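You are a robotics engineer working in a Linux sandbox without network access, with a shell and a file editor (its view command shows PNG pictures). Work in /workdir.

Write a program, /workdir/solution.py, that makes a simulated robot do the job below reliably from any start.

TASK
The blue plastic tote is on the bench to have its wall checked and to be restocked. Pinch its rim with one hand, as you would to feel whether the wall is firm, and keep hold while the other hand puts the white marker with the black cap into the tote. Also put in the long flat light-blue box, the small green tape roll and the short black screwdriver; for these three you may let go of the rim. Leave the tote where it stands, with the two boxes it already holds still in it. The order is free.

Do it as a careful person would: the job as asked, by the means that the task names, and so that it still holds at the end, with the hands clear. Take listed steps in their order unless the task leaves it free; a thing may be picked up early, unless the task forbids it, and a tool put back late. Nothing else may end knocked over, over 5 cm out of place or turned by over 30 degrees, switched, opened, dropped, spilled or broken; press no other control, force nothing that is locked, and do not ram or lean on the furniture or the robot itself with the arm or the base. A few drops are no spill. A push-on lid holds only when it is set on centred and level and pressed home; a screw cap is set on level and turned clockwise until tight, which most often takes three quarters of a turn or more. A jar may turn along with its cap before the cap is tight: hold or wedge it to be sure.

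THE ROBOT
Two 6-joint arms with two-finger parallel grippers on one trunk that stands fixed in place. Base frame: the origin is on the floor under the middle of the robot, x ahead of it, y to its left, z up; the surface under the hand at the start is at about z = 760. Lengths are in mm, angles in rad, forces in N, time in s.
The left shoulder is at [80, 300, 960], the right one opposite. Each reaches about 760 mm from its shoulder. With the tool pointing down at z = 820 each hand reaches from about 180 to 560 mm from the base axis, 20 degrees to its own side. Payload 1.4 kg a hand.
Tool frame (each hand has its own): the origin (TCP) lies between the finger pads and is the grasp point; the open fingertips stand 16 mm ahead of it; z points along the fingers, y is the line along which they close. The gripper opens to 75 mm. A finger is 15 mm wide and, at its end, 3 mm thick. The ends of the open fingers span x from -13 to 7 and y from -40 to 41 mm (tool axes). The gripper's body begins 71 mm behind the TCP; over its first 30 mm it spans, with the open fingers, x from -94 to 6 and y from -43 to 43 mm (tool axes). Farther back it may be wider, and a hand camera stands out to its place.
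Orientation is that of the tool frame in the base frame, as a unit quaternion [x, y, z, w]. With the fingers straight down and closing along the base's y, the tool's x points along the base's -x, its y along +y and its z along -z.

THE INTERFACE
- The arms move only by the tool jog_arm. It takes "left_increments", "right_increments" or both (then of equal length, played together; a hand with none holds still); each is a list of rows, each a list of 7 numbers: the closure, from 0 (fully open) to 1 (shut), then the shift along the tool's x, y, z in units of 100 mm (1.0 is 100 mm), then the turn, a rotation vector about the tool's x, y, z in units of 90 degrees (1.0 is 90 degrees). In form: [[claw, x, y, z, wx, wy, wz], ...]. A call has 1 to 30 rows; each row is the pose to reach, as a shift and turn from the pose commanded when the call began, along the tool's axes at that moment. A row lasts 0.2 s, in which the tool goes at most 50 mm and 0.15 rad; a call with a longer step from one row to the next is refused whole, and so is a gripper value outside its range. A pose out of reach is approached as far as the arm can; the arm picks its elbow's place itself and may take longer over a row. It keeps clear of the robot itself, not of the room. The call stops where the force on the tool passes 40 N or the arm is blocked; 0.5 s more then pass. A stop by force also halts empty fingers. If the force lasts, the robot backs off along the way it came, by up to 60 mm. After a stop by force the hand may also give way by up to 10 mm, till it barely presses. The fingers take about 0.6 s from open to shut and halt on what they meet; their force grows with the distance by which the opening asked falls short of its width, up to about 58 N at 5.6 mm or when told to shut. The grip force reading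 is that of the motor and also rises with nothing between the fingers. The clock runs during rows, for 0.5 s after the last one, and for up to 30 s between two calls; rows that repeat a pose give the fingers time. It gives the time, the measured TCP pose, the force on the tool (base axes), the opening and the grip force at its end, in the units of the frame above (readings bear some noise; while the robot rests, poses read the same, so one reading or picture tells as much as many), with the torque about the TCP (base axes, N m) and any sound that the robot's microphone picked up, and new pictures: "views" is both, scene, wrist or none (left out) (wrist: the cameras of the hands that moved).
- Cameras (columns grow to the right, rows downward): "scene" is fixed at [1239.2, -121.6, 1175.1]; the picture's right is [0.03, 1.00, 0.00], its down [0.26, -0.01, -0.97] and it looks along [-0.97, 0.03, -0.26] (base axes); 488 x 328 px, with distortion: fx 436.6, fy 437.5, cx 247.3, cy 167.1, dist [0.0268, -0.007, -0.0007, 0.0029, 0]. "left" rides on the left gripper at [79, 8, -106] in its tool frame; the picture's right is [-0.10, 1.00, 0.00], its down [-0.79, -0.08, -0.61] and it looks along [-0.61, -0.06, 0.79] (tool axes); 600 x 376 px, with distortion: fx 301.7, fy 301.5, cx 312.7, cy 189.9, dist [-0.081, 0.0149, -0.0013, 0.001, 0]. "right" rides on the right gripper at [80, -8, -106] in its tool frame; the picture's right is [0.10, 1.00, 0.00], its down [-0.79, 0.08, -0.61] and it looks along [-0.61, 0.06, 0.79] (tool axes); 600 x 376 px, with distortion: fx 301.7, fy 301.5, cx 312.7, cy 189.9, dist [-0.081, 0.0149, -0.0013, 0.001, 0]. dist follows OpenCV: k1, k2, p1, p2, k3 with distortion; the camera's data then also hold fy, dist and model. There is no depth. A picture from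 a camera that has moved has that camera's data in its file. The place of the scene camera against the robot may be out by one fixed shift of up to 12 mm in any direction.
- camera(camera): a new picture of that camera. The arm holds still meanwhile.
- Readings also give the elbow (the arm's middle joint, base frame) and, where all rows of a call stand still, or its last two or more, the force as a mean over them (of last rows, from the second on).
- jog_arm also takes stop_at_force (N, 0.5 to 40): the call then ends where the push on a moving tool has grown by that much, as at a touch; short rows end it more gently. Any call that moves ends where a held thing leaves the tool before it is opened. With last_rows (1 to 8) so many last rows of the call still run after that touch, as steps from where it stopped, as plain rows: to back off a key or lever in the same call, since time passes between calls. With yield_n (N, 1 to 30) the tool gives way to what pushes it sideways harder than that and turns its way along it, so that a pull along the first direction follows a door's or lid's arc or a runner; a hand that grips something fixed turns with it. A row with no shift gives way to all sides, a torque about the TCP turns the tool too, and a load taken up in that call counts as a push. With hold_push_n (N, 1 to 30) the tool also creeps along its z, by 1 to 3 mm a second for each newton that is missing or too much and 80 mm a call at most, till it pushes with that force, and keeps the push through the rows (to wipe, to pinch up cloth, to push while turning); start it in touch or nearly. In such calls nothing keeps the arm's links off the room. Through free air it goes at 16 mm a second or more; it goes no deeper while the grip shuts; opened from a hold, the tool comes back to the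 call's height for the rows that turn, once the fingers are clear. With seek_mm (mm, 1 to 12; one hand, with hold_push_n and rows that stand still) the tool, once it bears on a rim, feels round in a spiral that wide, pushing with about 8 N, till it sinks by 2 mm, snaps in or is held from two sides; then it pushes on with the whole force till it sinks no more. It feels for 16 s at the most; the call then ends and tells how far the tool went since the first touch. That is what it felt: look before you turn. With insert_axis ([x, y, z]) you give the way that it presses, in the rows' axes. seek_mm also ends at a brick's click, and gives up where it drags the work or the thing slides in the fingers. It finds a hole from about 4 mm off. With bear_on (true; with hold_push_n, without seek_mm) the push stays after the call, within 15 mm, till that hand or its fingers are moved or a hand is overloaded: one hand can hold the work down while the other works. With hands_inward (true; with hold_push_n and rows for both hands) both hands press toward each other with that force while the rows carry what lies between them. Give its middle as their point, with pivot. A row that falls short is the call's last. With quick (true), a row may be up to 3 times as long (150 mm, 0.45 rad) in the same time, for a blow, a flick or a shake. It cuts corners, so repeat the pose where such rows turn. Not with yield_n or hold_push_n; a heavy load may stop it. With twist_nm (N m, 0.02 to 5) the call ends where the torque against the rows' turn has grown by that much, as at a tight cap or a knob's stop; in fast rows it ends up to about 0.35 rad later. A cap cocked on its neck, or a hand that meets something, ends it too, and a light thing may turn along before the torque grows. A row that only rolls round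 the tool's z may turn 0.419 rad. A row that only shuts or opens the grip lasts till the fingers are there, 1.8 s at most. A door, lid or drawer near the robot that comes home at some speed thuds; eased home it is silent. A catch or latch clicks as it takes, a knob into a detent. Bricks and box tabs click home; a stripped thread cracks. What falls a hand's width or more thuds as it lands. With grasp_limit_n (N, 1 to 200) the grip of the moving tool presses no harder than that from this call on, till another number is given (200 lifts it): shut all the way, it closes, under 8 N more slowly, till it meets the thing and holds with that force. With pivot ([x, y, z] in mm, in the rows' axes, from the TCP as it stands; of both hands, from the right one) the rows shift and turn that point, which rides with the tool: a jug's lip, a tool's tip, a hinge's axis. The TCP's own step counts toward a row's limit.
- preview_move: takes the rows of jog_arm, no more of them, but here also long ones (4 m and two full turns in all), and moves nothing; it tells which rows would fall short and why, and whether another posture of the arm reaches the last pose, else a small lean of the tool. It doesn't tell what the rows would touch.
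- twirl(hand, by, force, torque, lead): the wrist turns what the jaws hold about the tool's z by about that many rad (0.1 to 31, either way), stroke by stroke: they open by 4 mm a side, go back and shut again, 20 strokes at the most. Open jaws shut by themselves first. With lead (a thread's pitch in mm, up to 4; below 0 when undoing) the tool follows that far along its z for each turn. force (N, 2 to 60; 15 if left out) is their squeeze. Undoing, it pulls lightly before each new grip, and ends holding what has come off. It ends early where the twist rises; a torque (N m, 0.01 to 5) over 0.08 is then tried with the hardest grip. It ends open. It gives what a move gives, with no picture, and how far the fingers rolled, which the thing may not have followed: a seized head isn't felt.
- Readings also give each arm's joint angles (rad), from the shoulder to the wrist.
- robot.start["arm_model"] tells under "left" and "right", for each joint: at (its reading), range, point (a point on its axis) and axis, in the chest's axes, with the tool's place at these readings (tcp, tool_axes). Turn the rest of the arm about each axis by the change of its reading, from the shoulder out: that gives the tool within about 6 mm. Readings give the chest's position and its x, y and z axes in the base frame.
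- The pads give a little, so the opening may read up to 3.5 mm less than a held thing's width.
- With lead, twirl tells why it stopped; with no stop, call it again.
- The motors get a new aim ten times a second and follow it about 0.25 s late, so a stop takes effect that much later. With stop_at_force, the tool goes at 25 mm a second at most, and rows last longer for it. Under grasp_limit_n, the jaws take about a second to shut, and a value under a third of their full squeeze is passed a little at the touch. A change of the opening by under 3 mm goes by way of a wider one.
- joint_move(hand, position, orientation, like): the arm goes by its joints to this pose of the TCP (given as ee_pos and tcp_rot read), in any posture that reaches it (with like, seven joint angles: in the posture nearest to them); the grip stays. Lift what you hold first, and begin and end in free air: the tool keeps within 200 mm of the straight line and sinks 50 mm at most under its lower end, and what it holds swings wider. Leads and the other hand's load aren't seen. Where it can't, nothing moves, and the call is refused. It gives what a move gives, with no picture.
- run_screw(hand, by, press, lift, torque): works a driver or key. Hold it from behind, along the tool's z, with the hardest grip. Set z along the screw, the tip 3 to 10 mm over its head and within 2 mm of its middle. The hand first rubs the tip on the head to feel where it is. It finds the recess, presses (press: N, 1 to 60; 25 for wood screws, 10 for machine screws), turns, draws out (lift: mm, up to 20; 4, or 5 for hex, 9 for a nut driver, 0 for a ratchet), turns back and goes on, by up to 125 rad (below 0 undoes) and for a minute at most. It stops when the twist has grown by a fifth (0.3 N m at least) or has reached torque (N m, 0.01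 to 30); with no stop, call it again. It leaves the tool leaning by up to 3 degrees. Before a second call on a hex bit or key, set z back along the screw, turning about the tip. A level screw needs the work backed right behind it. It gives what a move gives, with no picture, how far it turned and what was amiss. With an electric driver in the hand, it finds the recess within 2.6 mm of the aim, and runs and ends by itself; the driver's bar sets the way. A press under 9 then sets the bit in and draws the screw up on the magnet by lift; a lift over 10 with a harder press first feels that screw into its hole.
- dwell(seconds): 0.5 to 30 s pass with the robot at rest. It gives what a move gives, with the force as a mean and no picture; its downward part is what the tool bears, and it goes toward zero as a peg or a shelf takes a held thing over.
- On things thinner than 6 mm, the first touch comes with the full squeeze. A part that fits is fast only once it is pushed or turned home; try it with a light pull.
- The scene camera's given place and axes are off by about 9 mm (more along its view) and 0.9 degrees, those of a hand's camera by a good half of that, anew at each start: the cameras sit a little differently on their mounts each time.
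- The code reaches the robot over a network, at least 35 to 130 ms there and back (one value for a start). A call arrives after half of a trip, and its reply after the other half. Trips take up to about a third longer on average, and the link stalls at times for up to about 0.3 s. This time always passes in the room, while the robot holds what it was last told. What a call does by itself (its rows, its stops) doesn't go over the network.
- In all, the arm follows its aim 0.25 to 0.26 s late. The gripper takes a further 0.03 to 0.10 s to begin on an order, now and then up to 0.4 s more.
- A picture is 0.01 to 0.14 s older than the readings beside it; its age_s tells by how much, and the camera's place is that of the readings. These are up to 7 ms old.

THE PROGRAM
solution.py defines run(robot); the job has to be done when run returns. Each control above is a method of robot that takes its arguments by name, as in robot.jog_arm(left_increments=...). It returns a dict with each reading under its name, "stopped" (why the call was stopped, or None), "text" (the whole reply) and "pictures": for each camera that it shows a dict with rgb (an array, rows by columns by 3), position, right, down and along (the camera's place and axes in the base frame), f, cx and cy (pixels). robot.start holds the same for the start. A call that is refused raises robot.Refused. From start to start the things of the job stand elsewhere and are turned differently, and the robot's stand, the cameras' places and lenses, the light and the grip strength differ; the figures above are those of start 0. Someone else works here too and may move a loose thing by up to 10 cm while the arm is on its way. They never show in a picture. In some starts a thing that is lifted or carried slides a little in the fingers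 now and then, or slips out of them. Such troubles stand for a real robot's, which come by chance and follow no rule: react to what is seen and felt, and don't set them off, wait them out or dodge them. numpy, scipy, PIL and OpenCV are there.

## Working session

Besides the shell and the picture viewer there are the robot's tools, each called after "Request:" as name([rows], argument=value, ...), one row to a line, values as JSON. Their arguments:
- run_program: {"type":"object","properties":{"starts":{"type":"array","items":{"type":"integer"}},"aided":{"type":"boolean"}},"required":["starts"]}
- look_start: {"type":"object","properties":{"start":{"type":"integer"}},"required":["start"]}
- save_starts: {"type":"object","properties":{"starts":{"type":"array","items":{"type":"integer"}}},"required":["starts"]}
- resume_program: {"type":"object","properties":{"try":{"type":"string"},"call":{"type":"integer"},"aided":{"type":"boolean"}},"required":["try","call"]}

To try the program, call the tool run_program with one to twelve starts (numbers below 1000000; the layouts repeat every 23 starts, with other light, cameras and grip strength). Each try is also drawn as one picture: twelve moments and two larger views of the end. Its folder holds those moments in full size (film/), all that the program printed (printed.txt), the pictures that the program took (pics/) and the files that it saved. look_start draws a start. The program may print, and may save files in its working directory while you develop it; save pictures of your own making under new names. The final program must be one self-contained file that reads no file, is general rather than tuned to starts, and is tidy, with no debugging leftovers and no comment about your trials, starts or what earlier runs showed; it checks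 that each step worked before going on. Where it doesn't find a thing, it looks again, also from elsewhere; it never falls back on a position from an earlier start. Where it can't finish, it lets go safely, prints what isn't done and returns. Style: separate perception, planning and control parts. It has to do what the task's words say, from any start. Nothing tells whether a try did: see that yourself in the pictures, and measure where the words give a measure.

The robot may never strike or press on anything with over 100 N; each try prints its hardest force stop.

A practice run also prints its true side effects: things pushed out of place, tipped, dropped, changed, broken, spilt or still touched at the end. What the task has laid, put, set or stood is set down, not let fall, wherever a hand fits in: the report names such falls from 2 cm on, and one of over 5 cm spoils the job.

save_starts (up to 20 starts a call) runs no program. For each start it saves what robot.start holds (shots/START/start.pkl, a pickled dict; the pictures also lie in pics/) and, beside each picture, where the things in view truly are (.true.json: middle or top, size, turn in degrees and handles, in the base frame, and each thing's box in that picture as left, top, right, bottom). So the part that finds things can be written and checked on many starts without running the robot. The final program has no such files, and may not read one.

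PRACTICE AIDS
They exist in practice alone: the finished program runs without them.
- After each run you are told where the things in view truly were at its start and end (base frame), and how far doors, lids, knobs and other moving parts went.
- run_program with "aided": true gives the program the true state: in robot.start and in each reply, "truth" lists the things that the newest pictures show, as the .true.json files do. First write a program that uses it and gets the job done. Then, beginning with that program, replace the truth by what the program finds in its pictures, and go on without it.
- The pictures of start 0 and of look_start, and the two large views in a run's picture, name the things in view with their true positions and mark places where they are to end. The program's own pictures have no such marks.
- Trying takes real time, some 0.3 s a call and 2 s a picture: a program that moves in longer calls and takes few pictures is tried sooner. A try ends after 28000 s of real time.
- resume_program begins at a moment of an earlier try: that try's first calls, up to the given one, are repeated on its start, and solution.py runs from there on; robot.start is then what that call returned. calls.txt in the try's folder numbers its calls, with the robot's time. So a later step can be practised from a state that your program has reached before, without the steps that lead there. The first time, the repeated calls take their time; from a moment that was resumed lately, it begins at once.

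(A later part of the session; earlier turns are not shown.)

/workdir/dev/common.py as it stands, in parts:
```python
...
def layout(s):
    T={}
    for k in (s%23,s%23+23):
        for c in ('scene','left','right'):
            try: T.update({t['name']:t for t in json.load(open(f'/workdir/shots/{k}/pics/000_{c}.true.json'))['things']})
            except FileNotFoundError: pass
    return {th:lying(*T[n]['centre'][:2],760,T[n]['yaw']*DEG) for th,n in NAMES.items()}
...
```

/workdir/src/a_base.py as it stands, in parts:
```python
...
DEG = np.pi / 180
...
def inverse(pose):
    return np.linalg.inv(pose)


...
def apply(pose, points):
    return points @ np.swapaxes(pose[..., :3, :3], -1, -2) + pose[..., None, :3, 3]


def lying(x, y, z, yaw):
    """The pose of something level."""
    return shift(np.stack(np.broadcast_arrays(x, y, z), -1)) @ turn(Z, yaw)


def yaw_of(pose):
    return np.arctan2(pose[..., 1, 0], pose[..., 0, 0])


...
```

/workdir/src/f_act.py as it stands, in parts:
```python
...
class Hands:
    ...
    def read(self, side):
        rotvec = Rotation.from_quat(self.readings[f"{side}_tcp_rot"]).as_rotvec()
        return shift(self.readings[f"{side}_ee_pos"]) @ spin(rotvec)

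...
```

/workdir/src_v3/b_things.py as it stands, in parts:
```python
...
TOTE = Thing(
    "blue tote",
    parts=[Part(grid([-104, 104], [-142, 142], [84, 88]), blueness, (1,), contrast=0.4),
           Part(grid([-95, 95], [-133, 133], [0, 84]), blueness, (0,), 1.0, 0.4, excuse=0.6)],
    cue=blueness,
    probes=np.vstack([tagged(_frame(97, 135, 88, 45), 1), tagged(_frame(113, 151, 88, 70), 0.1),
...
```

```bash
cd /workdir; cat src/f_act.py; cat src/z_dev.py
```

```text
# ======================================================================================
# Control
# ======================================================================================


class Setback(Exception):
    """A step didn't work out; it can be tried again."""


class Hands:
    """Moves the arms. The poses that go in and out are true ones, as far as the world knows."""

    STEP = 30.0         # mm a row
    ROWS = 20           # in a call
    TOUCH_FORCE = 18
    FRICTION = 6        # the most that the joints' friction shows as upward force

    def __init__(self, robot, world):
        self.robot, self.world = robot, world
        self.readings = dict(robot.start)
        self.closure = {side: 0.0 for side in SIDES}

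    def read(self, side):
        rotvec = Rotation.from_quat(self.readings[f"{side}_tcp_rot"]).as_rotvec()
        return shift(self.readings[f"{side}_ee_pos"]) @ spin(rotvec)

    def tool(self, side):
        return self.world.true_tool(side, self.read(side))

    def gap(self, side):
        return self.readings[f"{side}_finger_gap"]

    def upward_force(self, side):
        return self.readings[f"{side}_contact_force"][2]

    def grips(self, side, width):
        """Whether the fingers press on something of about this width."""
        return width - 8 < self.gap(side) < width + 5 and self.readings[f"{side}_finger_force"] > 5

    def spheres(self, side):
        return Posture(side, self.tool(side)).spheres(self.gap(side))

    def miss(self, side, goal):
        """From the goal to the tool, in the base frame."""
        return place_of(self.tool(side)) - place_of(goal)

    def move(self, side, *goals, gap=None, step=STEP, **options):
        """Go through the poses in turn; tells whether the tool got to the last."""
        if gap is not None:
            self.closure[side] = 1 - gap / FULL_GAP
        poses = [self.read(side)]
        for goal in within_reach(side, self.world.read_tool(side, np.array(goals))):
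            poses.extend(route(side, poses[-1], goal, step))
        poses = in_short_steps(poses)
        for first in range(0, len(poses) - 1, self.ROWS):
            rows = untwist(inverse(poses[first]) @ poses[first + 1:first + 1 + self.ROWS])
            if self._jog(side, rows, **options)["stopped"]:
                return False
        return apart(self.read(side), poses[-1])[0] < 35

    def rise(self, side, height):
        """Go straight up until the tool is truly this high."""
        for _ in range(3):
            if self.tool(side)[2, 3] < height - 7:
                self.move(side, at_height(self.tool(side), height + 7))

    def descend(self, side, goal, heights):
        """Come down to these heights over the goal.

        The soft joints trail by some mm. Each stage makes up for the lag of the one before,
        and as the tool never turns back, the lag stays much the same.
        """
        for height in heights:
            stage = raised(goal, np.clip(self.miss(side, goal)[2], 0, height))
            self.move(side, stage, **({"stop_at_force": self.TOUCH_FORCE} if height < 10 else {}))

    def land(self, side, goal, heights):
        """Descend, and push on while the joints merely stick; tells whether nothing was in the way."""
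        self.descend(side, goal, heights)
        for _ in range(3):
            height = self.miss(side, goal)[2]
            if height < heights[-1] + 3 or self.upward_force(side) > self.FRICTION:
                break
            self.move(side, raised(goal, max(height - 8, heights[-1])), stop_at_force=self.TOUCH_FORCE)
        return self.miss(side, goal)[2] < heights[-1] + 7

    def settle(self, side, goal):
        """Close the last few mm to the goal, for as long as that gets the tool nearer."""
        before = np.inf
        while 1.5 < norm(self.miss(side, goal)) < before - 1:
            before = norm(self.miss(side, goal))
            self.land(side, goal, [0])

    def open_to(self, side, gap):
        self.closure[side] = 1 - min(gap, FULL_GAP) / FULL_GAP
        self._jog(side, np.zeros((2, 6)))

    def close(self, side, force):
        self.closure[side] = 1.0
        self._jog(side, np.zeros((4, 6)), grasp_limit_n=force)

    def shot(self, side):
        picture = self._jog(side, np.zeros((1, 6)), views="wrist")["pictures"][side]
        return Shot(side, picture, self.read(side), self.gap(side), self.spheres(OTHER[side]))

    def _jog(self, side, twists, views="none", **options):
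        rows = np.c_[np.full(len(twists), self.closure[side]), twists / np.repeat([100, 90 * DEG], 3)]
        reply = self.robot.jog_arm(**{f"{side}_increments": rows.tolist()}, views=views, **options)
        self.readings.update(reply)
        self.world.follow(side, self.read(side))
        return reply


class Job:
    ATTEMPTS = 8
    GRIP_FORCE = 25
    PINCH_FORCE = 15
    SURE, PLAUSIBLE = 0.5, 0.3      # qualities of a guess
    # Places to look from: x, y (toward the hand's own side), z, heading (likewise), lean.
    SURVEY = [(360, 380, 1000, 0, 30), (240, 400, 1010, 18, 16), (280, 200, 1020, -35, 22),
              (240, 290, 1000, 0, 15)]
    SWEEP = [(260, 400, 980, 15, 5), (430, 440, 970, 10, 25), (440, 240, 970, -10, 25),
             (260, 180, 980, -20, 5)]
    REST = (280, 340, 1000, 0, 12)

    def __init__(self, robot):
        self.world = World()
        self.eyes = Eyes(self.world)
        self.planner = Planner(self.world)
        self.hands = Hands(robot, self.world)
        self.last_side = None       # the side that last reached for something
        self.pinching = None        # the side that holds the rim
        self.load = None
        self.missed_at = {}
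        self.lifted = set()
        self.fallen = set()         # left the fingers and haven't been set down since
        self.unseen = set()         # set down in the tote, but not made out there

    # ---- the whole job

    def do(self):
        self.survey()
        for thing in 2 * GOODS:     # what the first round leaves may be free to take in the second
            self.persist(thing)
            self.let_go_of_rim()

    def persist(self, thing):
        for _ in range(self.ATTEMPTS):
            if not (self.find(TOTE) and self.find(thing)):
                return
            if self.world.in_tote(thing) and thing not in self.fallen:
                return
            try:
                self.stow(thing)
            except Setback as setback:
                print(f"{thing.name}: {setback}")
                self.put_back()

    def stow(self, thing):
        if thing is MARKER and not self.pinching:
            self.pinch_rim()
        transfer = self.plan(thing)
        self.pick_up(transfer)
        self.set_down(transfer)

    def plan(self, thing):
        later = [other for other in GOODS[GOODS.index(thing) + 1:]
                 if self.world.knows(other) and not self.world.in_tote(other)]
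        for side in self.planner.sides_for(thing):
            if side != self.pinching:
                self.rest(OTHER[side])
                transfer = self.planner.transfers([thing] + later, side, self.hands.spheres(OTHER[side]))
                if transfer:
                    return transfer
        self.let_go_of_rim()
        self.start_over(thing)
        raise Setback("there is no way to take it up and bring it into the tote")

    def start_over(self, thing):
        """With no plan for a thing: leave it if it is in the tote, or else look for it anew."""
        if self.world.in_tote(thing):
            self.fallen.discard(thing)
        else:
            self.world.forget(thing)

    def withdraw(self):
        """Leave both hands empty and clear."""
        self.put_back()
        self.let_go_of_rim()
        for side in SIDES:
            self.rest(side)

    def report(self):
        for thing in GOODS:
            if not self.world.in_tote(thing):
                print(f"Not done: the {thing.name} isn't in the tote, as far as can be seen.")
            elif thing in self.unseen:
                print(f"The {thing.name} was set down in the tote, but can't be made out there.")
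            else:
                print(f"The {thing.name} is in the tote.")

    # ---- looking

    def station(self, side, x, y, z, heading, lean):
        return upright([x, y * SIDES[side], z], heading * SIDES[side] * DEG, lean * DEG)

    def travel(self, side, goal):
        """Take the empty hand there, above all that is on the bench; tells whether it arrived."""
        self.hands.rise(side, TRAVEL_Z)
        return self.hands.move(side, goal, gap=FULL_GAP)

    def rest(self, side):
        goal = self.station(side, *self.REST)
        if side != self.pinching and norm(self.hands.miss(side, goal)) > 40:
            self.travel(side, goal)

    def look(self, side, thing, bar=Eyes.FAIR):
        return self.eyes.track(self.hands.shot(side), thing, bar)

    def look_round(self, side, stations, into_tote=False):
        poses = [self.station(side, *station) for station in stations]
        if into_tote:
            poses.append(overlook(side, self.world.pose(TOTE)))
        shots = []
        for pose in poses:
            self.travel(side, pose)
            shots.append(self.hands.shot(side))
        self.rest(side)
        return shots

    def survey(self):
        shots = []
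        for side in SIDES:
            own = self.look_round(side, self.SURVEY)
            self.eyes.calibrate(own)
            shots += reversed(own)
        for thing in (TOTE, TAPE, BOX, MARKER, SCREWDRIVER):
            guess = self.eyes.best_guess(shots, thing, [TABLE_Z])
            if guess.quality > self.SURE:
                self.eyes.adopt(thing, guess, shots)

    def find(self, thing):
        """Look round with each hand until the thing's place is known; tells whether it is."""
        if self.world.knows(thing):
            return True
        into_tote = thing in self.lifted
        sides = sorted(SIDES, key=lambda side: (side == self.pinching, side != self.last_side))
        guesses, shots = [], []
        for side, stations in product(sides, (self.SURVEY, self.SWEEP)):
            if side == self.pinching:
                self.let_go_of_rim()
            self.rest(OTHER[side])
            new = self.look_round(side, stations, into_tote)
            shots += new
            guesses.append(self.eyes.best_guess(new, thing, [TABLE_Z, STOCK_Z][:1 + into_tote]))
            if guesses[-1].quality > self.SURE:
                break
        best = max(guesses, key=lambda guess: guess.quality)
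        if best.quality > self.PLAUSIBLE:
            self.eyes.adopt(thing, best, shots)
        return self.world.knows(thing)

    def confirm(self, side, thing, expected):
        """Look again; the thing must still be about where the plan took it to be.

        If it was missed at this place before and then found here after all, a poorer sight will do.
        """
        hard_to_see = norm(place_of(expected) - self.missed_at.get(thing, np.inf)) < 20
        if not self.look(side, thing, Eyes.LENIENT if hard_to_see else Eyes.FAIR):
            self.missed_at[thing] = place_of(expected)
            self.world.forget(thing)
            raise Setback(f"the {thing.name} isn't seen where it was")
        distance, angle = apart(expected, self.world.pose(thing))
        if distance > 20 or (angle > 10 * DEG and not thing.round):
            raise Setback(f"the {thing.name} lies {distance:.0f} mm and {angle / DEG:.0f} degrees "
                          "from where it was thought to be")

    # ---- reaching

    def reach_for(self, side, thing, grip, width, opening, depth):
        """Bring the open fingers down round a thing, or its rim, looking at it on the way."""
        hands, expected, self.last_side = self.hands, self.world.pose(thing), side

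        def aim():
            self.confirm(side, thing, expected)
            return self.world.pose(thing) @ grip

        def require(success, what):
            if not success:
                self.planner.avoid(goal, opening)
                raise Setback(f"the fingers didn't get {what} the {thing.name}")

        goal = expected @ grip
        require(self.travel(side, viewpoint(goal)), "near")
        goal = aim()
        require(hands.move(side, at_height(goal, CARRY_Z + 10), raised(goal, depth + 25), gap=opening),
                "over")
        goal = aim()
        hands.descend(side, goal, [depth + 12, depth + 3])
        for _ in range(2):
            if norm(hands.miss(side, goal)[:2]) > 2:
                hands.descend(side, goal, [depth + 1])
        hands.land(side, goal, [5])
        goal = aim()
        hands.settle(side, goal)
        if 5 < hands.miss(side, goal)[2] < depth - 4 and opening > width + 15:
            # A finger may stand on something beside the thing; nearer to it, there may be room.
            hands.open_to(side, width + 5)
            hands.settle(side, goal)
        require(norm(hands.miss(side, goal)) < 7, "down round")

    # ---- the rim

    def pinch_rim(self):
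        for side in reversed(self.planner.sides_for(MARKER)):
            grip = self.planner.pinch(side, MARKER)
            if grip is not None:
                break
        else:
            self.start_over(MARKER)
            raise Setback("no place on the rim leaves room for the other hand")
        self.rest(OTHER[side])
        self.reach_for(side, TOTE, grip, RIM_WIDTH, PINCH_OPENING, 18)
        self.hands.close(side, self.PINCH_FORCE)
        self.pinching = side
        self.check_pinch()

    def check_pinch(self):
        if self.pinching and not self.hands.grips(self.pinching, RIM_WIDTH):
            self.put_back()
            self.planner.avoid(self.hands.tool(self.pinching), PINCH_OPENING)
            self.let_go_of_rim()
            raise Setback("the rim isn't between the fingers")

    def let_go_of_rim(self):
        side, self.pinching = self.pinching, None
        if side:
            self.hands.open_to(side, PINCH_OPENING)
            self.rest(side)

    # ---- the things

    def pick_up(self, transfer):
        hands, thing, side = self.hands, transfer.thing, transfer.side
        self.reach_for(side, thing, transfer.grip, thing.width, thing.opening, thing.height)
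        hands.close(side, self.GRIP_FORCE)
        level = self.world.levels[thing]
        self.world.forget(thing)
        if not hands.grips(side, thing.width):
            hands.open_to(side, thing.opening)
            self.planner.avoid(hands.tool(side), thing.opening)
            raise Setback("the fingers didn't close on it")
        self.load = Load(transfer, hands.tool(side) @ transfer.in_hand, level, transfer.in_hand)
        self.lifted.add(thing)
        self.lift()
        self.look_at_load()
        self.lift()

    def lift(self):
        """Raise the load clear of the rim, and by as much more as the arm yields when it goes up."""
        side = self.load.transfer.side
        self.hands.rise(side, self.load.carried(self.hands.tool(side))[2, 3] + 10)

    def check_load(self):
        transfer = self.load.transfer
        if not self.hands.grips(transfer.side, transfer.thing.width):
            self.load = None
            self.fallen.add(transfer.thing)
            self.hands.open_to(transfer.side, transfer.thing.width + RELEASE_WIDENING)
            raise Setback("it has slipped out of the fingers")

    def look_at_load(self):
        """See how the load sits in the hand, as it may slide; gives the picture."""
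        load = self.load
        shot = self.hands.shot(load.transfer.side)
        self.check_load()
        load.in_hand = self.eyes.in_hand(shot, load.transfer.thing, load.in_hand)
        return shot

    def set_down(self, transfer):
        hands, load, thing, side = self.hands, self.load, transfer.thing, transfer.side

        def goal():
            return load.laid(self.world.pose(TOTE) @ transfer.spot, STOCK_Z)

        def require(success, what):
            self.check_load()
            self.check_pinch()
            if not success:
                self.planner.avoid(goal(), thing.width)
                raise Setback(what)

        require(hands.move(side, load.carried(goal())), "the hand didn't get over the tote")
        shot = self.look_at_load()
        require(self.eyes.track(shot, TOTE, load=load), "the tote isn't seen under it")
        hands.descend(side, goal(), [34, 26])
        self.check_load()
        if not hands.land(side, goal(), [8, 0]):
            self.look_at_load()
        require(hands.miss(side, goal())[2] < 7, "something is in the way in the tote")
        laid, view = hands.tool(side) @ load.in_hand, viewpoint(goal())
        self.release()
        self.check_stowed(side, thing, laid, view)

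    def check_stowed(self, side, thing, laid, view):
        """The thing must show in the tote, or at least nowhere else."""
        self.world.put(thing, laid, STOCK_Z)
        self.travel(side, view)
        if not self.look(side, thing):
            self.world.forget(thing)
            if not self.find(thing):
                self.world.put(thing, laid, STOCK_Z)
                self.unseen.add(thing)

    def put_back(self):
        """Set what a hand still holds down where it was taken up."""
        if self.load:
            load, side = self.load, self.load.transfer.side
            goal = load.laid(load.origin, load.level)
            self.lift()
            self.hands.move(side, load.carried(goal))
            self.hands.land(side, goal, [26, 8, 0])
            self.release()

    def release(self):
        transfer, self.load = self.load.transfer, None
        self.fallen.discard(transfer.thing)
        self.hands.open_to(transfer.side, transfer.thing.width + RELEASE_WIDENING)
        self.hands.move(transfer.side, raised(self.hands.tool(transfer.side), 35), step=12)


def run(robot):
    job = Job(robot)
    try:
        job.do()
    except Exception as error:      # such as a refused move; the hands must still let go safely
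        print(f"Stopped early: {error!r}")
    job.withdraw()
    job.report()


# ---------------- DEV HARNESS (not in the final program) ----------------
import pickle, traceback
np.set_printoptions(suppress=True, precision=1, linewidth=200)
_NAMES={TOTE:'blue tote',MARKER:'marker pen',BOX:'nozzle strip box',TAPE:'insulating tape',SCREWDRIVER:'stubby screwdriver'}
_LOG={'calls':[],'disc':[],'obs':[],'inhand':[]}; _TRUTH={}; _LINES=[]
def _say(*a): _LINES.append(' '.join(str(x) for x in a))
class _Rec:
    def __init__(s,robot):
        s.robot=robot; s.start=robot.start; s.Refused=robot.Refused; s.note(robot.start); s.n=0
    def note(s,r):
        for t in r.get('truth') or []: _TRUTH[t['name']]=t
    def jog_arm(s,**k):
        r=s.robot.jog_arm(**k); s.note(r); s.n+=1
        _LOG['calls'].append((k,r))
        h='left' if 'left_increments' in k else 'right'; rows=np.array(k[h+'_increments'])
        if k['views']=='none': _say(f"  #{s.n} t{r['time_s']:.1f} {h[0]} n{len(rows)} d{rows[-1,1:4]*100} {'F' if 'stop_at_force' in k else ''} -> {r[h+'_ee_pos']} gap {r[h+'_finger_gap']} ff {r[h+'_finger_force']} F {r[h+'_contact_force']}", r['stopped'] or '', *[l for l in r['text'].split('\n') if not l.startswith(('time_s','left_','right_','chest','stopped')) and 'joints allow' not in l])
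        return r
def _tp(thing):
    t=_TRUTH.get(_NAMES[thing])
    return None if t is None else (lying(t['centre'][0],t['centre'][1],t['foot_top_z'][0],t['yaw']*DEG))
_match=Eyes._match; _FITS=[]
def _match2(view,camera,thing,pose,nudges):
    f=_match(view,camera,thing,pose,nudges); _FITS.append((thing,f,view,camera)); return f
Eyes._match=staticmethod(_match2)
def _err(s,thing,W=None):
    W=s.world.pose(thing) if W is None else W; e=f"at {W[:3,3].round()} {yaw_of(W)/DEG:.0f}"
    if _tp(thing) is not None: e+=f" err {(W[:2,3]-_tp(thing)[:2,3]).round()} {((yaw_of(W)-yaw_of(_tp(thing)))/DEG+90)%180-90:.0f}"
    return e
def _fs(f): return f"s{f.support:.2f} w{f.weakest:.2f} v{f.in_view:.2f}"
_disc=Eyes.best_guess
def _disc2(s,shots,thing,levels):
    _FITS.clear(); r=_disc(s,shots,thing,levels)
    c=sorted([(f.merit*np.sqrt(likeness(v,t,f.pose)),f,cam@f.pose,likeness(v,t,f.pose)) for t,f,v,cam in _FITS],key=lambda x:-x[0])
    other=[x for x in c if norm(x[2][:2,3]-c[0][2][:2,3])>60]
    _say('   DISCOVER',thing.name,*[f"| q{q:.2f} {_fs(f)} l{l:.2f} {_err(s,thing,W)}" for q,f,W,l in c[:1]+other[:1]])
    _LOG['disc'].append(dict(shots=[tuple(x) for x in shots],thing=thing.name,levels=levels,before=_snap(s),mounts=dict(s.mounts),bench=dict(s.bench_colours),truth=dict(_TRUTH)))
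    return r
Eyes.best_guess=_disc2
def _snap(s): return (s.world.state.copy(),s.world.covariance.copy(),{k.name:v for k,v in s.world.levels.items()})
_obs=Eyes.track
def _obs2(s,shot,aim,bar=Eyes.FAIR,bystanders=(TOTE,)+GOODS,load=None):
    held,in_hand=(load.transfer.thing,load.in_hand) if load else (None,None)
    before=_snap(s)
    t0=s.world.true_tool(shot.side,shot.read); _FITS.clear()
    r=_obs(s,shot,aim,bar,bystanders,load)
    seen=[t for t,f,_,_ in _FITS if Eyes._convincing(t,f,bar if t is aim else Eyes.STRICT)]
    for t,f,v,_ in _FITS:
        if t is aim and f.in_view>0.05: _say('     ','SEE' if r else 'no ' if bystanders else 'n/a',t.name[:8],_err(s,t),_fs(f),f"l{likeness(v,t,f.pose):.2f} obs{len(_LOG['obs'])}")
    t1=s.world.true_tool(shot.side,shot.read); d=untwist(inverse(shot.read)@t1); c=untwist(inverse(t0)@t1)
    if bystanders: _say(f"    obs{len(_LOG['obs'])} {shot.side} hand err {d[:3].round()} {d[3:]/DEG} change {c[:3].round()} {c[3:]/DEG}",*[t.name[:4] for t in seen if t is not aim])
    tr=next((r_.get('truth') for _,r_ in _LOG['calls'][::-1] if r_.get('pictures',{}).get(shot.side) is shot.picture),None)
    _LOG['obs'].append(dict(shot=tuple(shot),wanted=[aim.name],bystanders=bool(bystanders),held=held and held.name,in_hand=in_hand,before=before,tool=t1,mount=s.mounts[shot.side],bench=s.bench_colours[shot.side],
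        poses={t.name:s.world.pose(t) for t in s.world.levels},seen=[t.name for t in seen],truth=tr,fits={t.name:tuple(f) for t,f,_,_ in _FITS}))
    return r
Eyes.track=_obs2
_ih=Eyes.in_hand
def _ih2(s,shot,thing,guess):
    r=_ih(s,shot,thing,guess); d=untwist(inverse(guess)@r) if r is not None else None
    _say('    in hand',thing.name,*(('none',) if d is None else (d[:3],d[3:]/DEG)))
    _LOG['inhand'].append(dict(shot=tuple(shot),thing=thing.name,guess=guess,result=r,mount=s.mounts[shot.side],bench=s.bench_colours[shot.side]))
    return r
Eyes.in_hand=_ih2
def _wrap(name):
    f=getattr(Job,name)
    def g(s,*a,**k):
        extra=''
        if a and isinstance(a[0],Transfer):
            t=a[0]; tool=s.world.pose(TOTE)@t.spot@inverse(t.in_hand)
            extra=f"{t.thing.name} {t.side} cost {t.cost:.1f} spot {t.spot[:2,3]} {yaw_of(t.spot)/DEG:.0f} tilt {np.arccos(min(1,-tool[2,2]))/DEG:.0f} slack {Posture(t.side,tool).slack:.0f} goal {place_of(tool)}"
        _say('==',name,extra)
        try: return f(s,*a,**k)
        except Setback as e: _say('!!',e); raise
    setattr(Job,name,g)
for _n in ('survey','pinch_rim','plan','pick_up','set_down','release','put_back','withdraw'): _wrap(_n)
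_run=run
def run(robot):
    try: _run(_Rec(robot))
    except Exception: print(traceback.format_exc())
    finally:
        open('trace.txt','w').write('\n'.join(_LINES)+'\n'); pickle.dump(_LOG,open('log.pkl','wb'))
```

```bash
cd /workdir; ls runs | tail -30; ls runs/017_start219 runs/017_start222; cat runs/017_start219/printed.txt; cat runs/017_start222/printed.txt; ls dev; cat dev/common.py dev/stress.py dev/ed.py
```

```text
015_start152
015_start155
015_start157
015_start172
015_start180
016_start200
016_start201
016_start202
016_start203
016_start204
016_start205
016_start206
016_start207
016_start208
016_start209
016_start210
016_start211
017_start212
017_start213
017_start214
017_start215
017_start216
017_start217
017_start218
017_start219
017_start220
017_start221
017_start222
018_start219
018_start222
runs/017_start219:
calls.txt
film
film.png
pics
printed.txt
solution.py

runs/017_start222:
calls.txt
film
film.png
pics
printed.txt
solution.py
marker: the marker isn't seen where it was
marker: there is no way to take it up and bring it into the tote
marker: no place on the rim leaves room for the other hand
marker: no place on the rim leaves room for the other hand
marker: no place on the rim leaves room for the other hand
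marker: no place on the rim leaves room for the other hand
marker: no place on the rim leaves room for the other hand
marker: no place on the rim leaves room for the other hand
marker: no place on the rim leaves room for the other hand
marker: no place on the rim leaves room for the other hand
marker: no place on the rim leaves room for the other hand
marker: no place on the rim leaves room for the other hand
marker: no place on the rim leaves room for the other hand
marker: no place on the rim leaves room for the other hand
marker: no place on the rim leaves room for the other hand
marker: no place on the rim leaves room for the other hand
Not done: the marker isn't in the tote, as far as can be seen.
The light-blue box is in the tote.
The tape roll is in the tote.
The screwdriver is in the tote.
light-blue box: the light-blue box isn't seen where it was
light-blue box: it has slipped out of the fingers
light-blue box: it has slipped out of the fingers
light-blue box: the light-blue box isn't seen where it was
light-blue box: the light-blue box isn't seen where it was
light-blue box: the light-blue box lies 30 mm and 1 degrees from where it was thought to be
light-blue box: the fingers didn't close on it
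light-blue box: the light-blue box lies 24 mm and 1 degrees from where it was thought to be
light-blue box: the light-blue box lies 20 mm and 1 degrees from where it was thought to be
light-blue box: the light-blue box lies 34 mm and 1 degrees from where it was thought to be
light-blue box: the light-blue box isn't seen where it was
light-blue box: the light-blue box lies 50 mm and 0 degrees from where it was thought to be
light-blue box: the light-blue box lies 28 mm and 0 degrees from where it was thought to be
light-blue box: the light-blue box lies 36 mm and 1 degrees from where it was thought to be
light-blue box: the light-blue box lies 55 mm and 1 degrees from where it was thought to be
light-blue box: the light-blue box lies 21 mm and 0 degrees from where it was thought to be
The marker is in the tote.
The light-blue box is in the tote.
The tape roll is in the tote.
The screwdriver is in the tote.
body.py
cal1.pkl
cal1.py
camerr.py
cand.pkl
cand.py
cand2.py
carry.py
common.py
cover.py
cover2.py
dig.sh
disc.py
discall.py
ed.py
final_v1.py
fric.py
joints.pkl
jt.py
lag.py
lag2.py
lib0.py
lm.png
lm.py
m.png
m_left_0.png
m_right_0.png
m_scene_0.png
m_scene_12.png
margins.py
mem.py
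mont.py
mount.py
moved.py
nos.py
obst.py
ov.py
pitch.npy
pitch.py
pitch2.py
prof.py
replay.py
s_all.txt
s_far.txt
sdfit.py
shape.py
show.py
solution_dev_backup.py
stress.py
stub_rise.py
stub_swing.py
t1.py
t11.py
t2.py
t3.py
tab.py
tih2.py
tinhand.py
torq.py
tplan.py
tplan_81.txt
tplan_88.txt
tri.py
troubles.py
z.png
z.py
zg.py
import pickle,json,time,glob,sys,numpy as np
for f in sorted(glob.glob('/workdir/src/[a-y]_*.py')): exec(compile(open(f).read(),f,'exec'))
np.set_printoptions(suppress=True,precision=1,linewidth=220)
NAMES={TOTE:'blue tote',MARKER:'marker pen',BOX:'nozzle strip box',TAPE:'insulating tape',SCREWDRIVER:'stubby screwdriver'}
def layout(s):
    T={}
    for k in (s%23,s%23+23):
        for c in ('scene','left','right'):
            try: T.update({t['name']:t for t in json.load(open(f'/workdir/shots/{k}/pics/000_{c}.true.json'))['things']})
            except FileNotFoundError: pass
    return {th:lying(*T[n]['centre'][:2],760,T[n]['yaw']*DEG) for th,n in NAMES.items()}
def describe(side,tool):
    P=Posture(side,tool); a=tool[:3,2]
    return f"{side[0]} ({tool[0,3]:.0f},{tool[1,3]:.0f}) swiv {P.swivel/DEG:4.0f} tilt {np.arccos(-a[2])/DEG:2.0f} slack {P.slack:3.0f}"
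exec(open('/workdir/dev/common.py').read())
def make(seed,far=False):
    rng=np.random.default_rng(seed)
    while True:
        base=layout(int(rng.choice([7,10,11,12])) if far else int(rng.integers(23)))
        L={t:lying(*(P[:2,3]+rng.uniform(-20,20,2)),760,rng.uniform(-np.pi,np.pi)) for t,P in base.items()}
        S={t:moved(L[t],t.spheres) for t in GOODS}
        loc=[np.abs(apply(inverse(L[TOTE]),S[t][:,:3])[:,:2])-RIM_OUTER for t in GOODS]
        if min((l.max(1)-S[t][:,3]).min() for l,t in zip(loc,GOODS))<30: continue
        if min(clear_of(S[a],S[b]) for a in GOODS for b in GOODS if a is not b)<20: continue
        return L,rng
def simulate(L,rng,verbose=False):
    w=World()
    for th,P in L.items(): w.put(th,P,760.)
    for side in SIDES: w.state[w.slots[side][:6]]=rng.normal(0,1,6)*np.array([.7,.7,1,2,1.5,1.5])*DEG
    pl=Planner(w); out=[]
    for ps in reversed(pl.sides_for(MARKER)):
        pin=pl.pinch(ps,MARKER)
        if pin is not None: break
    else: return ['NO PINCH']
    tool=w.pose(TOTE)@pin; rem=list(GOODS)
    while rem:
        th=rem[0]; tr=None
        for side in pl.sides_for(th):
            if th is MARKER and side==ps: continue
            other=Posture(ps,tool).spheres(12) if th is MARKER else Posture(OTHER[side],upright([280,-340*SIDES[side],1000],0,.2)).spheres(75)
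            tr=pl.transfers(rem,side,other)
            if tr: break
        rem.pop(0)
        if tr is None: out.append(f'{th.name[:5]} NONE(at {L[th][:2,3].round()} {yaw_of(L[th])/DEG:.0f} grips {len(pl._grips(th,pl.sides_for(th)[0],None)[0])})'); continue
        out.append(f'{th.name[:5]} {tr.side[0]} {tr.cost:.1f} {tr.spot[:2,3].round()}')
        w.put(th,w.pose(TOTE)@shift(np.r_[rng.normal(0,4,2),0])@tr.spot@turn(Z,rng.normal(0,3)*DEG),826.)
    return out
if __name__=='__main__':
    far=sys.argv[1]=='far'
    for seed in eval(sys.argv[2]):
        L,rng=make(seed,far); t0=time.time()
        print(seed,'tote',L[TOTE][:2,3].round(),f'{yaw_of(L[TOTE])/DEG%180:.0f}',*simulate(L,rng),f'{time.time()-t0:.0f}s',sep=' | ',flush=True)
B,C,D,E,F,Zd,A=['/workdir/src/'+n for n in ('b_things.py','c_see.py','d_world.py','e_plan.py','f_act.py','z_dev.py','a_base.py')]
def sub(f,a,b):
    s=open(f).read(); assert s.count(a)==1,(f,a,s.count(a)); open(f,'w').write(s.replace(a,b))
def between(f,a,b,new):
    s=open(f).read(); i=s.index(a); j=s.index(b,i); open(f,'w').write(s[:i]+new+s[j:])
```

View /workdir/runs/017_start219/film.png

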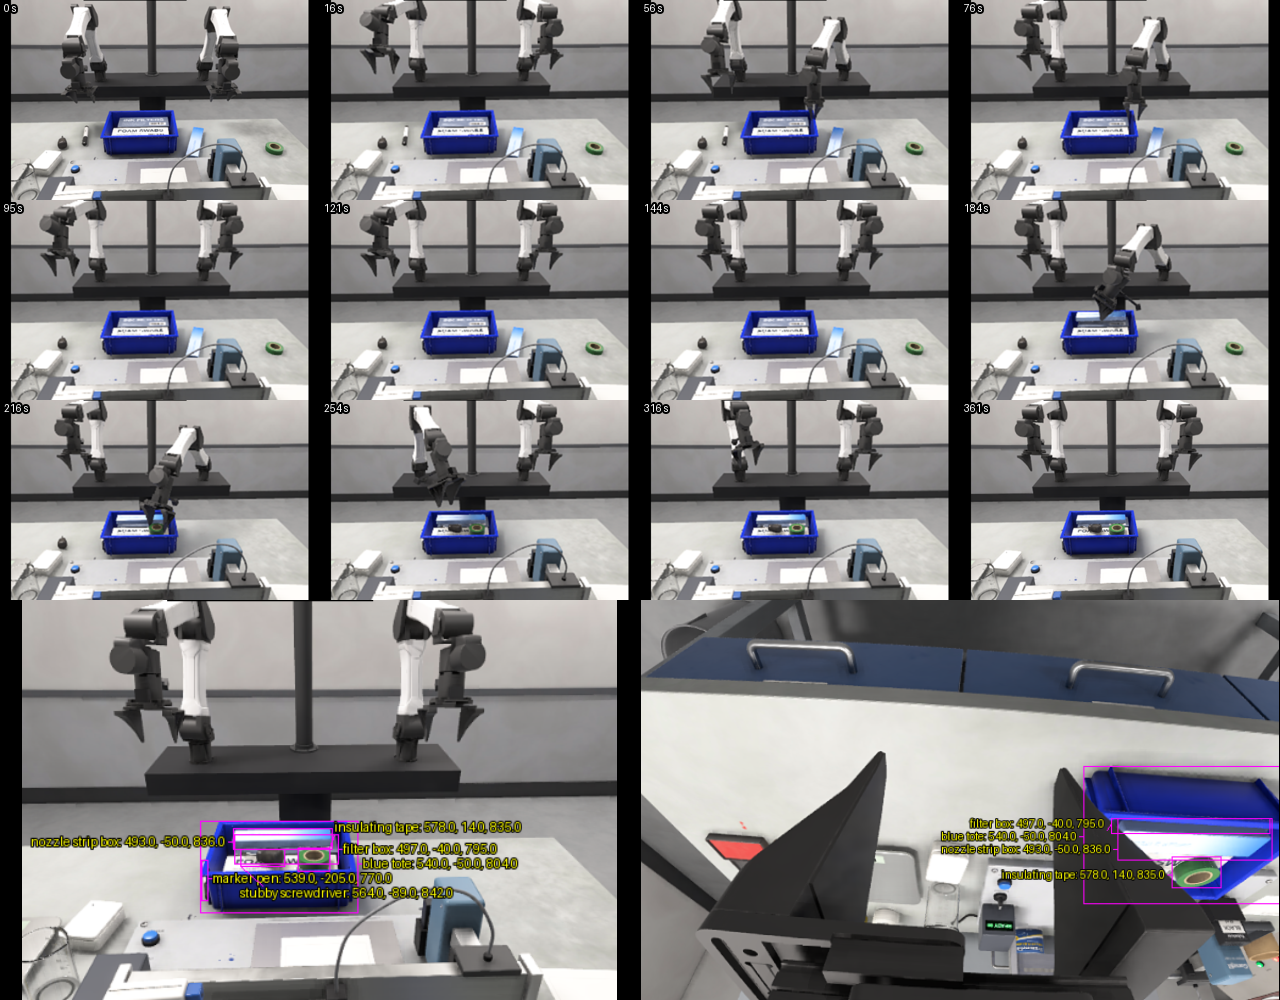

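View /workdir/runs/017_start222/film.png

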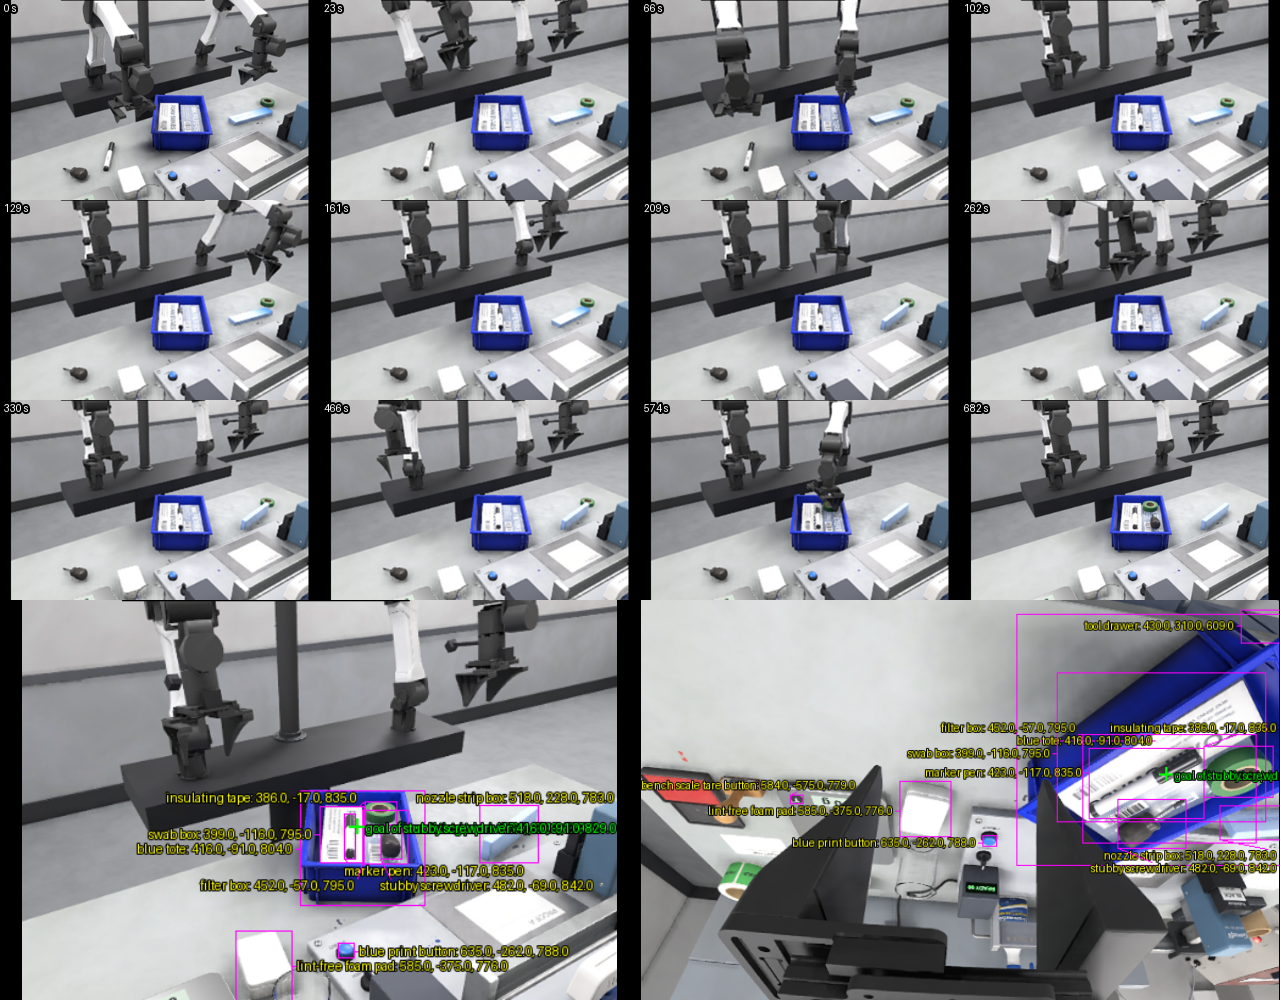

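```bash
cd /workdir; sed -n 1,200p runs/017_start222/calls.txt | cut -c1-160 | sed -n 60,160p; ls runs/017_start222/pics | grep png | tr '\n' ' '
```

```text
60 107.0 s jog_arm
61 107.8 s jog_arm
62 112.0 s jog_arm
63 112.8 s jog_arm
64 114.4 s jog_arm
65 115.2 s jog_arm
66 117.7 s jog_arm
67 118.5 s jog_arm
68 120.6 s jog_arm
69 121.4 s jog_arm
70 122.6 s jog_arm
71 128.9 s jog_arm
72 129.7 s jog_arm
73 132.3 s jog_arm
74 133.2 s jog_arm
75 134.1 s jog_arm
76 134.9 s jog_arm
77 136.3 s jog_arm
78 137.1 s jog_arm
79 138.1 s jog_arm
80 138.9 s jog_arm
81 141.6 s jog_arm
82 144.0 s jog_arm
83 144.9 s jog_arm
84 145.8 s jog_arm
85 147.2 s jog_arm
86 148.2 s jog_arm
87 152.2 s jog_arm
88 153.0 s jog_arm
89 154.6 s jog_arm
90 155.4 s jog_arm
91 157.9 s jog_arm
92 158.7 s jog_arm
93 160.7 s jog_arm
94 161.6 s jog_arm
95 164.4 s jog_arm
96 165.2 s jog_arm
97 168.3 s jog_arm
98 175.4 s jog_arm
99 176.2 s jog_arm
100 178.4 s jog_arm
101 179.2 s jog_arm
102 180.2 s jog_arm
103 181.0 s jog_arm
104 182.4 s jog_arm
105 183.3 s jog_arm
106 184.7 s jog_arm
107 187.3 s jog_arm
108 188.9 s jog_arm
109 190.1 s jog_arm
110 190.9 s jog_arm
111 192.3 s jog_arm
112 193.2 s jog_arm
113 196.6 s jog_arm
114 197.4 s jog_arm
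115 199.1 s jog_arm
116 199.9 s jog_arm
117 202.3 s jog_arm
118 203.1 s jog_arm
119 205.3 s jog_arm
120 206.1 s jog_arm
121 208.9 s jog_arm
122 209.8 s jog_arm
123 212.9 s jog_arm
124 215.8 s jog_arm
125 216.6 s jog_arm
126 218.4 s jog_arm
127 219.3 s jog_arm
128 221.3 s jog_arm
129 222.1 s jog_arm
130 224.2 s jog_arm
131 225.0 s jog_arm
132 227.3 s jog_arm
133 228.1 s jog_arm
134 231.3 s jog_arm
135 234.3 s jog_arm
136 235.1 s jog_arm
137 236.7 s jog_arm
138 237.6 s jog_arm
139 240.0 s jog_arm
140 240.8 s jog_arm
141 242.7 s jog_arm
142 243.5 s jog_arm
143 245.5 s jog_arm
144 246.3 s jog_arm
145 248.6 s jog_arm
146 251.3 s jog_arm
147 252.1 s jog_arm
148 254.0 s jog_arm
149 254.8 s jog_arm
150 257.0 s jog_arm
151 257.9 s jog_arm
152 259.9 s jog_arm
153 260.7 s jog_arm
154 262.2 s jog_arm
155 263.0 s jog_arm
156 265.2 s jog_arm
157 274.0 s jog_arm
158 274.9 s jog_arm
159 278.4 s jog_arm
160 279.2 s jog_arm
000_left.png 000_right.png 000_scene.png 003_left.png 006_left.png 008_left.png 011_left.png 015_right.png 018_right.png 020_right.png 023_right.png 027_left.png 029_left.png 034_left.png 041_right.png 043_right.png 048_right.png 054_right.png 057_right.png 067_right.png 075_left.png 078_left.png 081_left.png 083_left.png 086_left.png 090_left.png 092_left.png 097_left.png 104_left.png 109_left.png 111_left.png 113_left.png 116_left.png 118_left.png 122_left.png 124_left.png 128_left.png 134_left.png 139_left.png 141_left.png 143_left.png 145_left.png 148_left.png 151_left.png 153_left.png 156_left.png 158_left.png 160_left.png 164_right.png 166_right.png 168_right.png 170_right.png 172_right.png 176_right.png 178_right.png 180_right.png 182_right.png 185_right.png 188_left.png 191_left.png 193_left.png 195_left.png 197_left.png 199_left.png 203_left.png 205_left.png 207_left.png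 209_left.png 211_left.png 215_right.png 217_right.png 219_right.png 221_right.png 223_right.png 227_right.png 229_right.png 231_right.png 233_right.png 235_right.png 239_left.png 241_left.png 243_left.png 245_left.png 247_left.png 249_left.png 253_left.png 255_left.png 257_left.png 259_left.png 261_left.png 265_right.png 267_right.png 269_right.png 271_right.png 273_right.png 276_right.png 278_right.png 281_right.png 283_right.png 285_right.png 288_right.png 291_right.png 293_right.png 298_right.png 307_right.png 310_right.png 312_right.png 314_right.png 316_right.png 319_right.png 321_right.png 323_right.png 325_right.png 328_right.png 331_left.png 333_left.png 335_left.png 337_left.png 339_left.png 342_left.png 345_left.png 347_left.png 349_left.png 351_left.png 354_right.png 356_right.png 361_left.png 363_left.png 367_left.png 372_left.png 374_left.png 384_left.png 387_right.png 389_right.png 393_right.png 398_right.png 400_right.png 410_right.png 412_right.png 414_right.png 416_right.png 418_right.png 422_right.png 425_right.png 428_right.png 430_right.png 432_right.png 434_right.png 437_right.png 439_right.png 441_right.png 443_right.png 445_right.png 449_right.png 454_left.png 
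```

```bash
cd /workdir; cat > dev/g219.py <<'E'
exec(open('/workdir/dev/common.py').read())
L=layout(219); print({t.name:(P[:2,3],round(yaw_of(P)/DEG)) for t,P in L.items()})
M=lying(539,-205,760,13*DEG); loc=inverse(L[TOTE])@M
print(apply(loc,np.array([[-67.5,0,9],[0,0,9],[67.5,0,9]])))
E
python dev/g219.py; ls runs/017_start219/pics | grep png | head -40 | tr '\n' ' '; cat dev/moved.py | head -40; cat dev/troubles.py
```

```text
{'blue tote': (array([540., -50.]), 0), 'marker': (array([ 505., -289.]), 11), 'light-blue box': (array([572., 171.]), 162), 'tape roll': (array([623., 471.]), -37), 'screwdriver': (array([ 548., -370.]), -159)}
[[ -66.8 -170.2    9. ]
 [  -1.  -155.     9. ]
 [  64.8 -139.8    9. ]]
000_left.png 000_right.png 000_scene.png 003_left.png 006_left.png 008_left.png 011_left.png 015_right.png 018_right.png 020_right.png 023_right.png 027_left.png 029_left.png 034_left.png 039_right.png 041_right.png 045_right.png 047_right.png 050_right.png 052_right.png 060_right.png 062_right.png 065_right.png 067_right.png 071_right.png 073_right.png 076_right.png 078_right.png 082_right.png 084_right.png 086_right.png 089_right.png 093_right.png 095_right.png 097_right.png 100_right.png 103_right.png 106_right.png 108_right.png 110_right.png exec(open('/workdir/dev/show.py').read())
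for run in sys.argv[1:]:
    log=load(run); last={}; print('##',run)
    for n,(k,r) in enumerate(log['calls'],1):
        for t in r.get('truth') or []:
            c=np.r_[t['centre'],t.get('yaw',0) or 0]
            if t['name']!='proof sheet' and t['name'] in last and (norm(c[:3]-last[t['name']][0][:3])>2.5): print(f"  #{last[t['name']][1]}-#{n} {t['name']} {last[t['name']][0]} -> {c}")
            last[t['name']]=(c,n)
exec(open('/workdir/dev/show.py').read())
G={v for v in NAMES.values()}
for d in sorted(glob.glob('/workdir/runs/0*')):
    try: log=pickle.load(open(d+'/log.pkl','rb'))
    except Exception: continue
    if int(d.split('/')[-1][:3])<5: continue
    last={}; held=None; slips=[]; t_close=0
    for n,(k,r) in enumerate(log['calls'],1):
        h='left' if 'left_increments' in k else 'right'
        if k.get('grasp_limit_n')==25: t_close=r['time_s']; n_close=n; p0=np.array(r[h+'_ee_pos']); w=r[h+'_finger_gap']
        if r['stopped'] and 'left the tool' in r['stopped']:
            print(d[-12:],f"SLIP w{w:.0f} #{n} (+{n-n_close} calls, {r['time_s']-t_close:.1f}s) from {p0.round()} at {np.array(r[h+'_ee_pos']).round()}"); slips.append(n)
        for t in r.get('truth') or []:
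            if t['name'] not in G: continue
            c=np.r_[t['centre'],t.get('yaw',0) or 0]
            if t['name'] in last:
                a=last[t['name']][0]
                if a[2]<790 or t['name']=='blue tote':
                  if norm(c[:2]-a[:2])>12 and (c[2]<790 or t['name']=='blue tote'): print(d[-12:],f"   #{last[t['name']][1]}-#{n} {t['name']} {a.round()} -> {c.round()} d{norm(c[:2]-a[:2]):.0f} yaw {(c[3]-a[3]+180)%360-180:.0f}")
            last[t['name']]=(c,n)
```

```bash
cd /workdir; cp -r src src_v4; cat runs/017_start222/pics/141_left.json; python - <<'E'
from PIL import Image
ims=[Image.open(f'/workdir/runs/017_start222/pics/{n}_left.png') for n in (139,141,143,145,151,153)]
W,H=ims[0].size
m=Image.new('RGB',(2*W,3*H))
for i,im in enumerate(ims): m.paste(im,((i%2)*W,(i//2)*H))
m.save('dev/m.png')
E
```

```text
{"position": [130.5, 369.8, 1086.7], "right": [-0.2289, 0.9734, -0.0127], "down": [0.5993, 0.1512, 0.7861], "along": [0.7671, 0.1724, -0.618], "f": 301.7, "cx": 312.7, "cy": 189.9, "fy": 301.5, "dist": [-0.081, 0.0149, -0.0013, 0.001, 0], "model": "radial", "age_s": 0.043}
```

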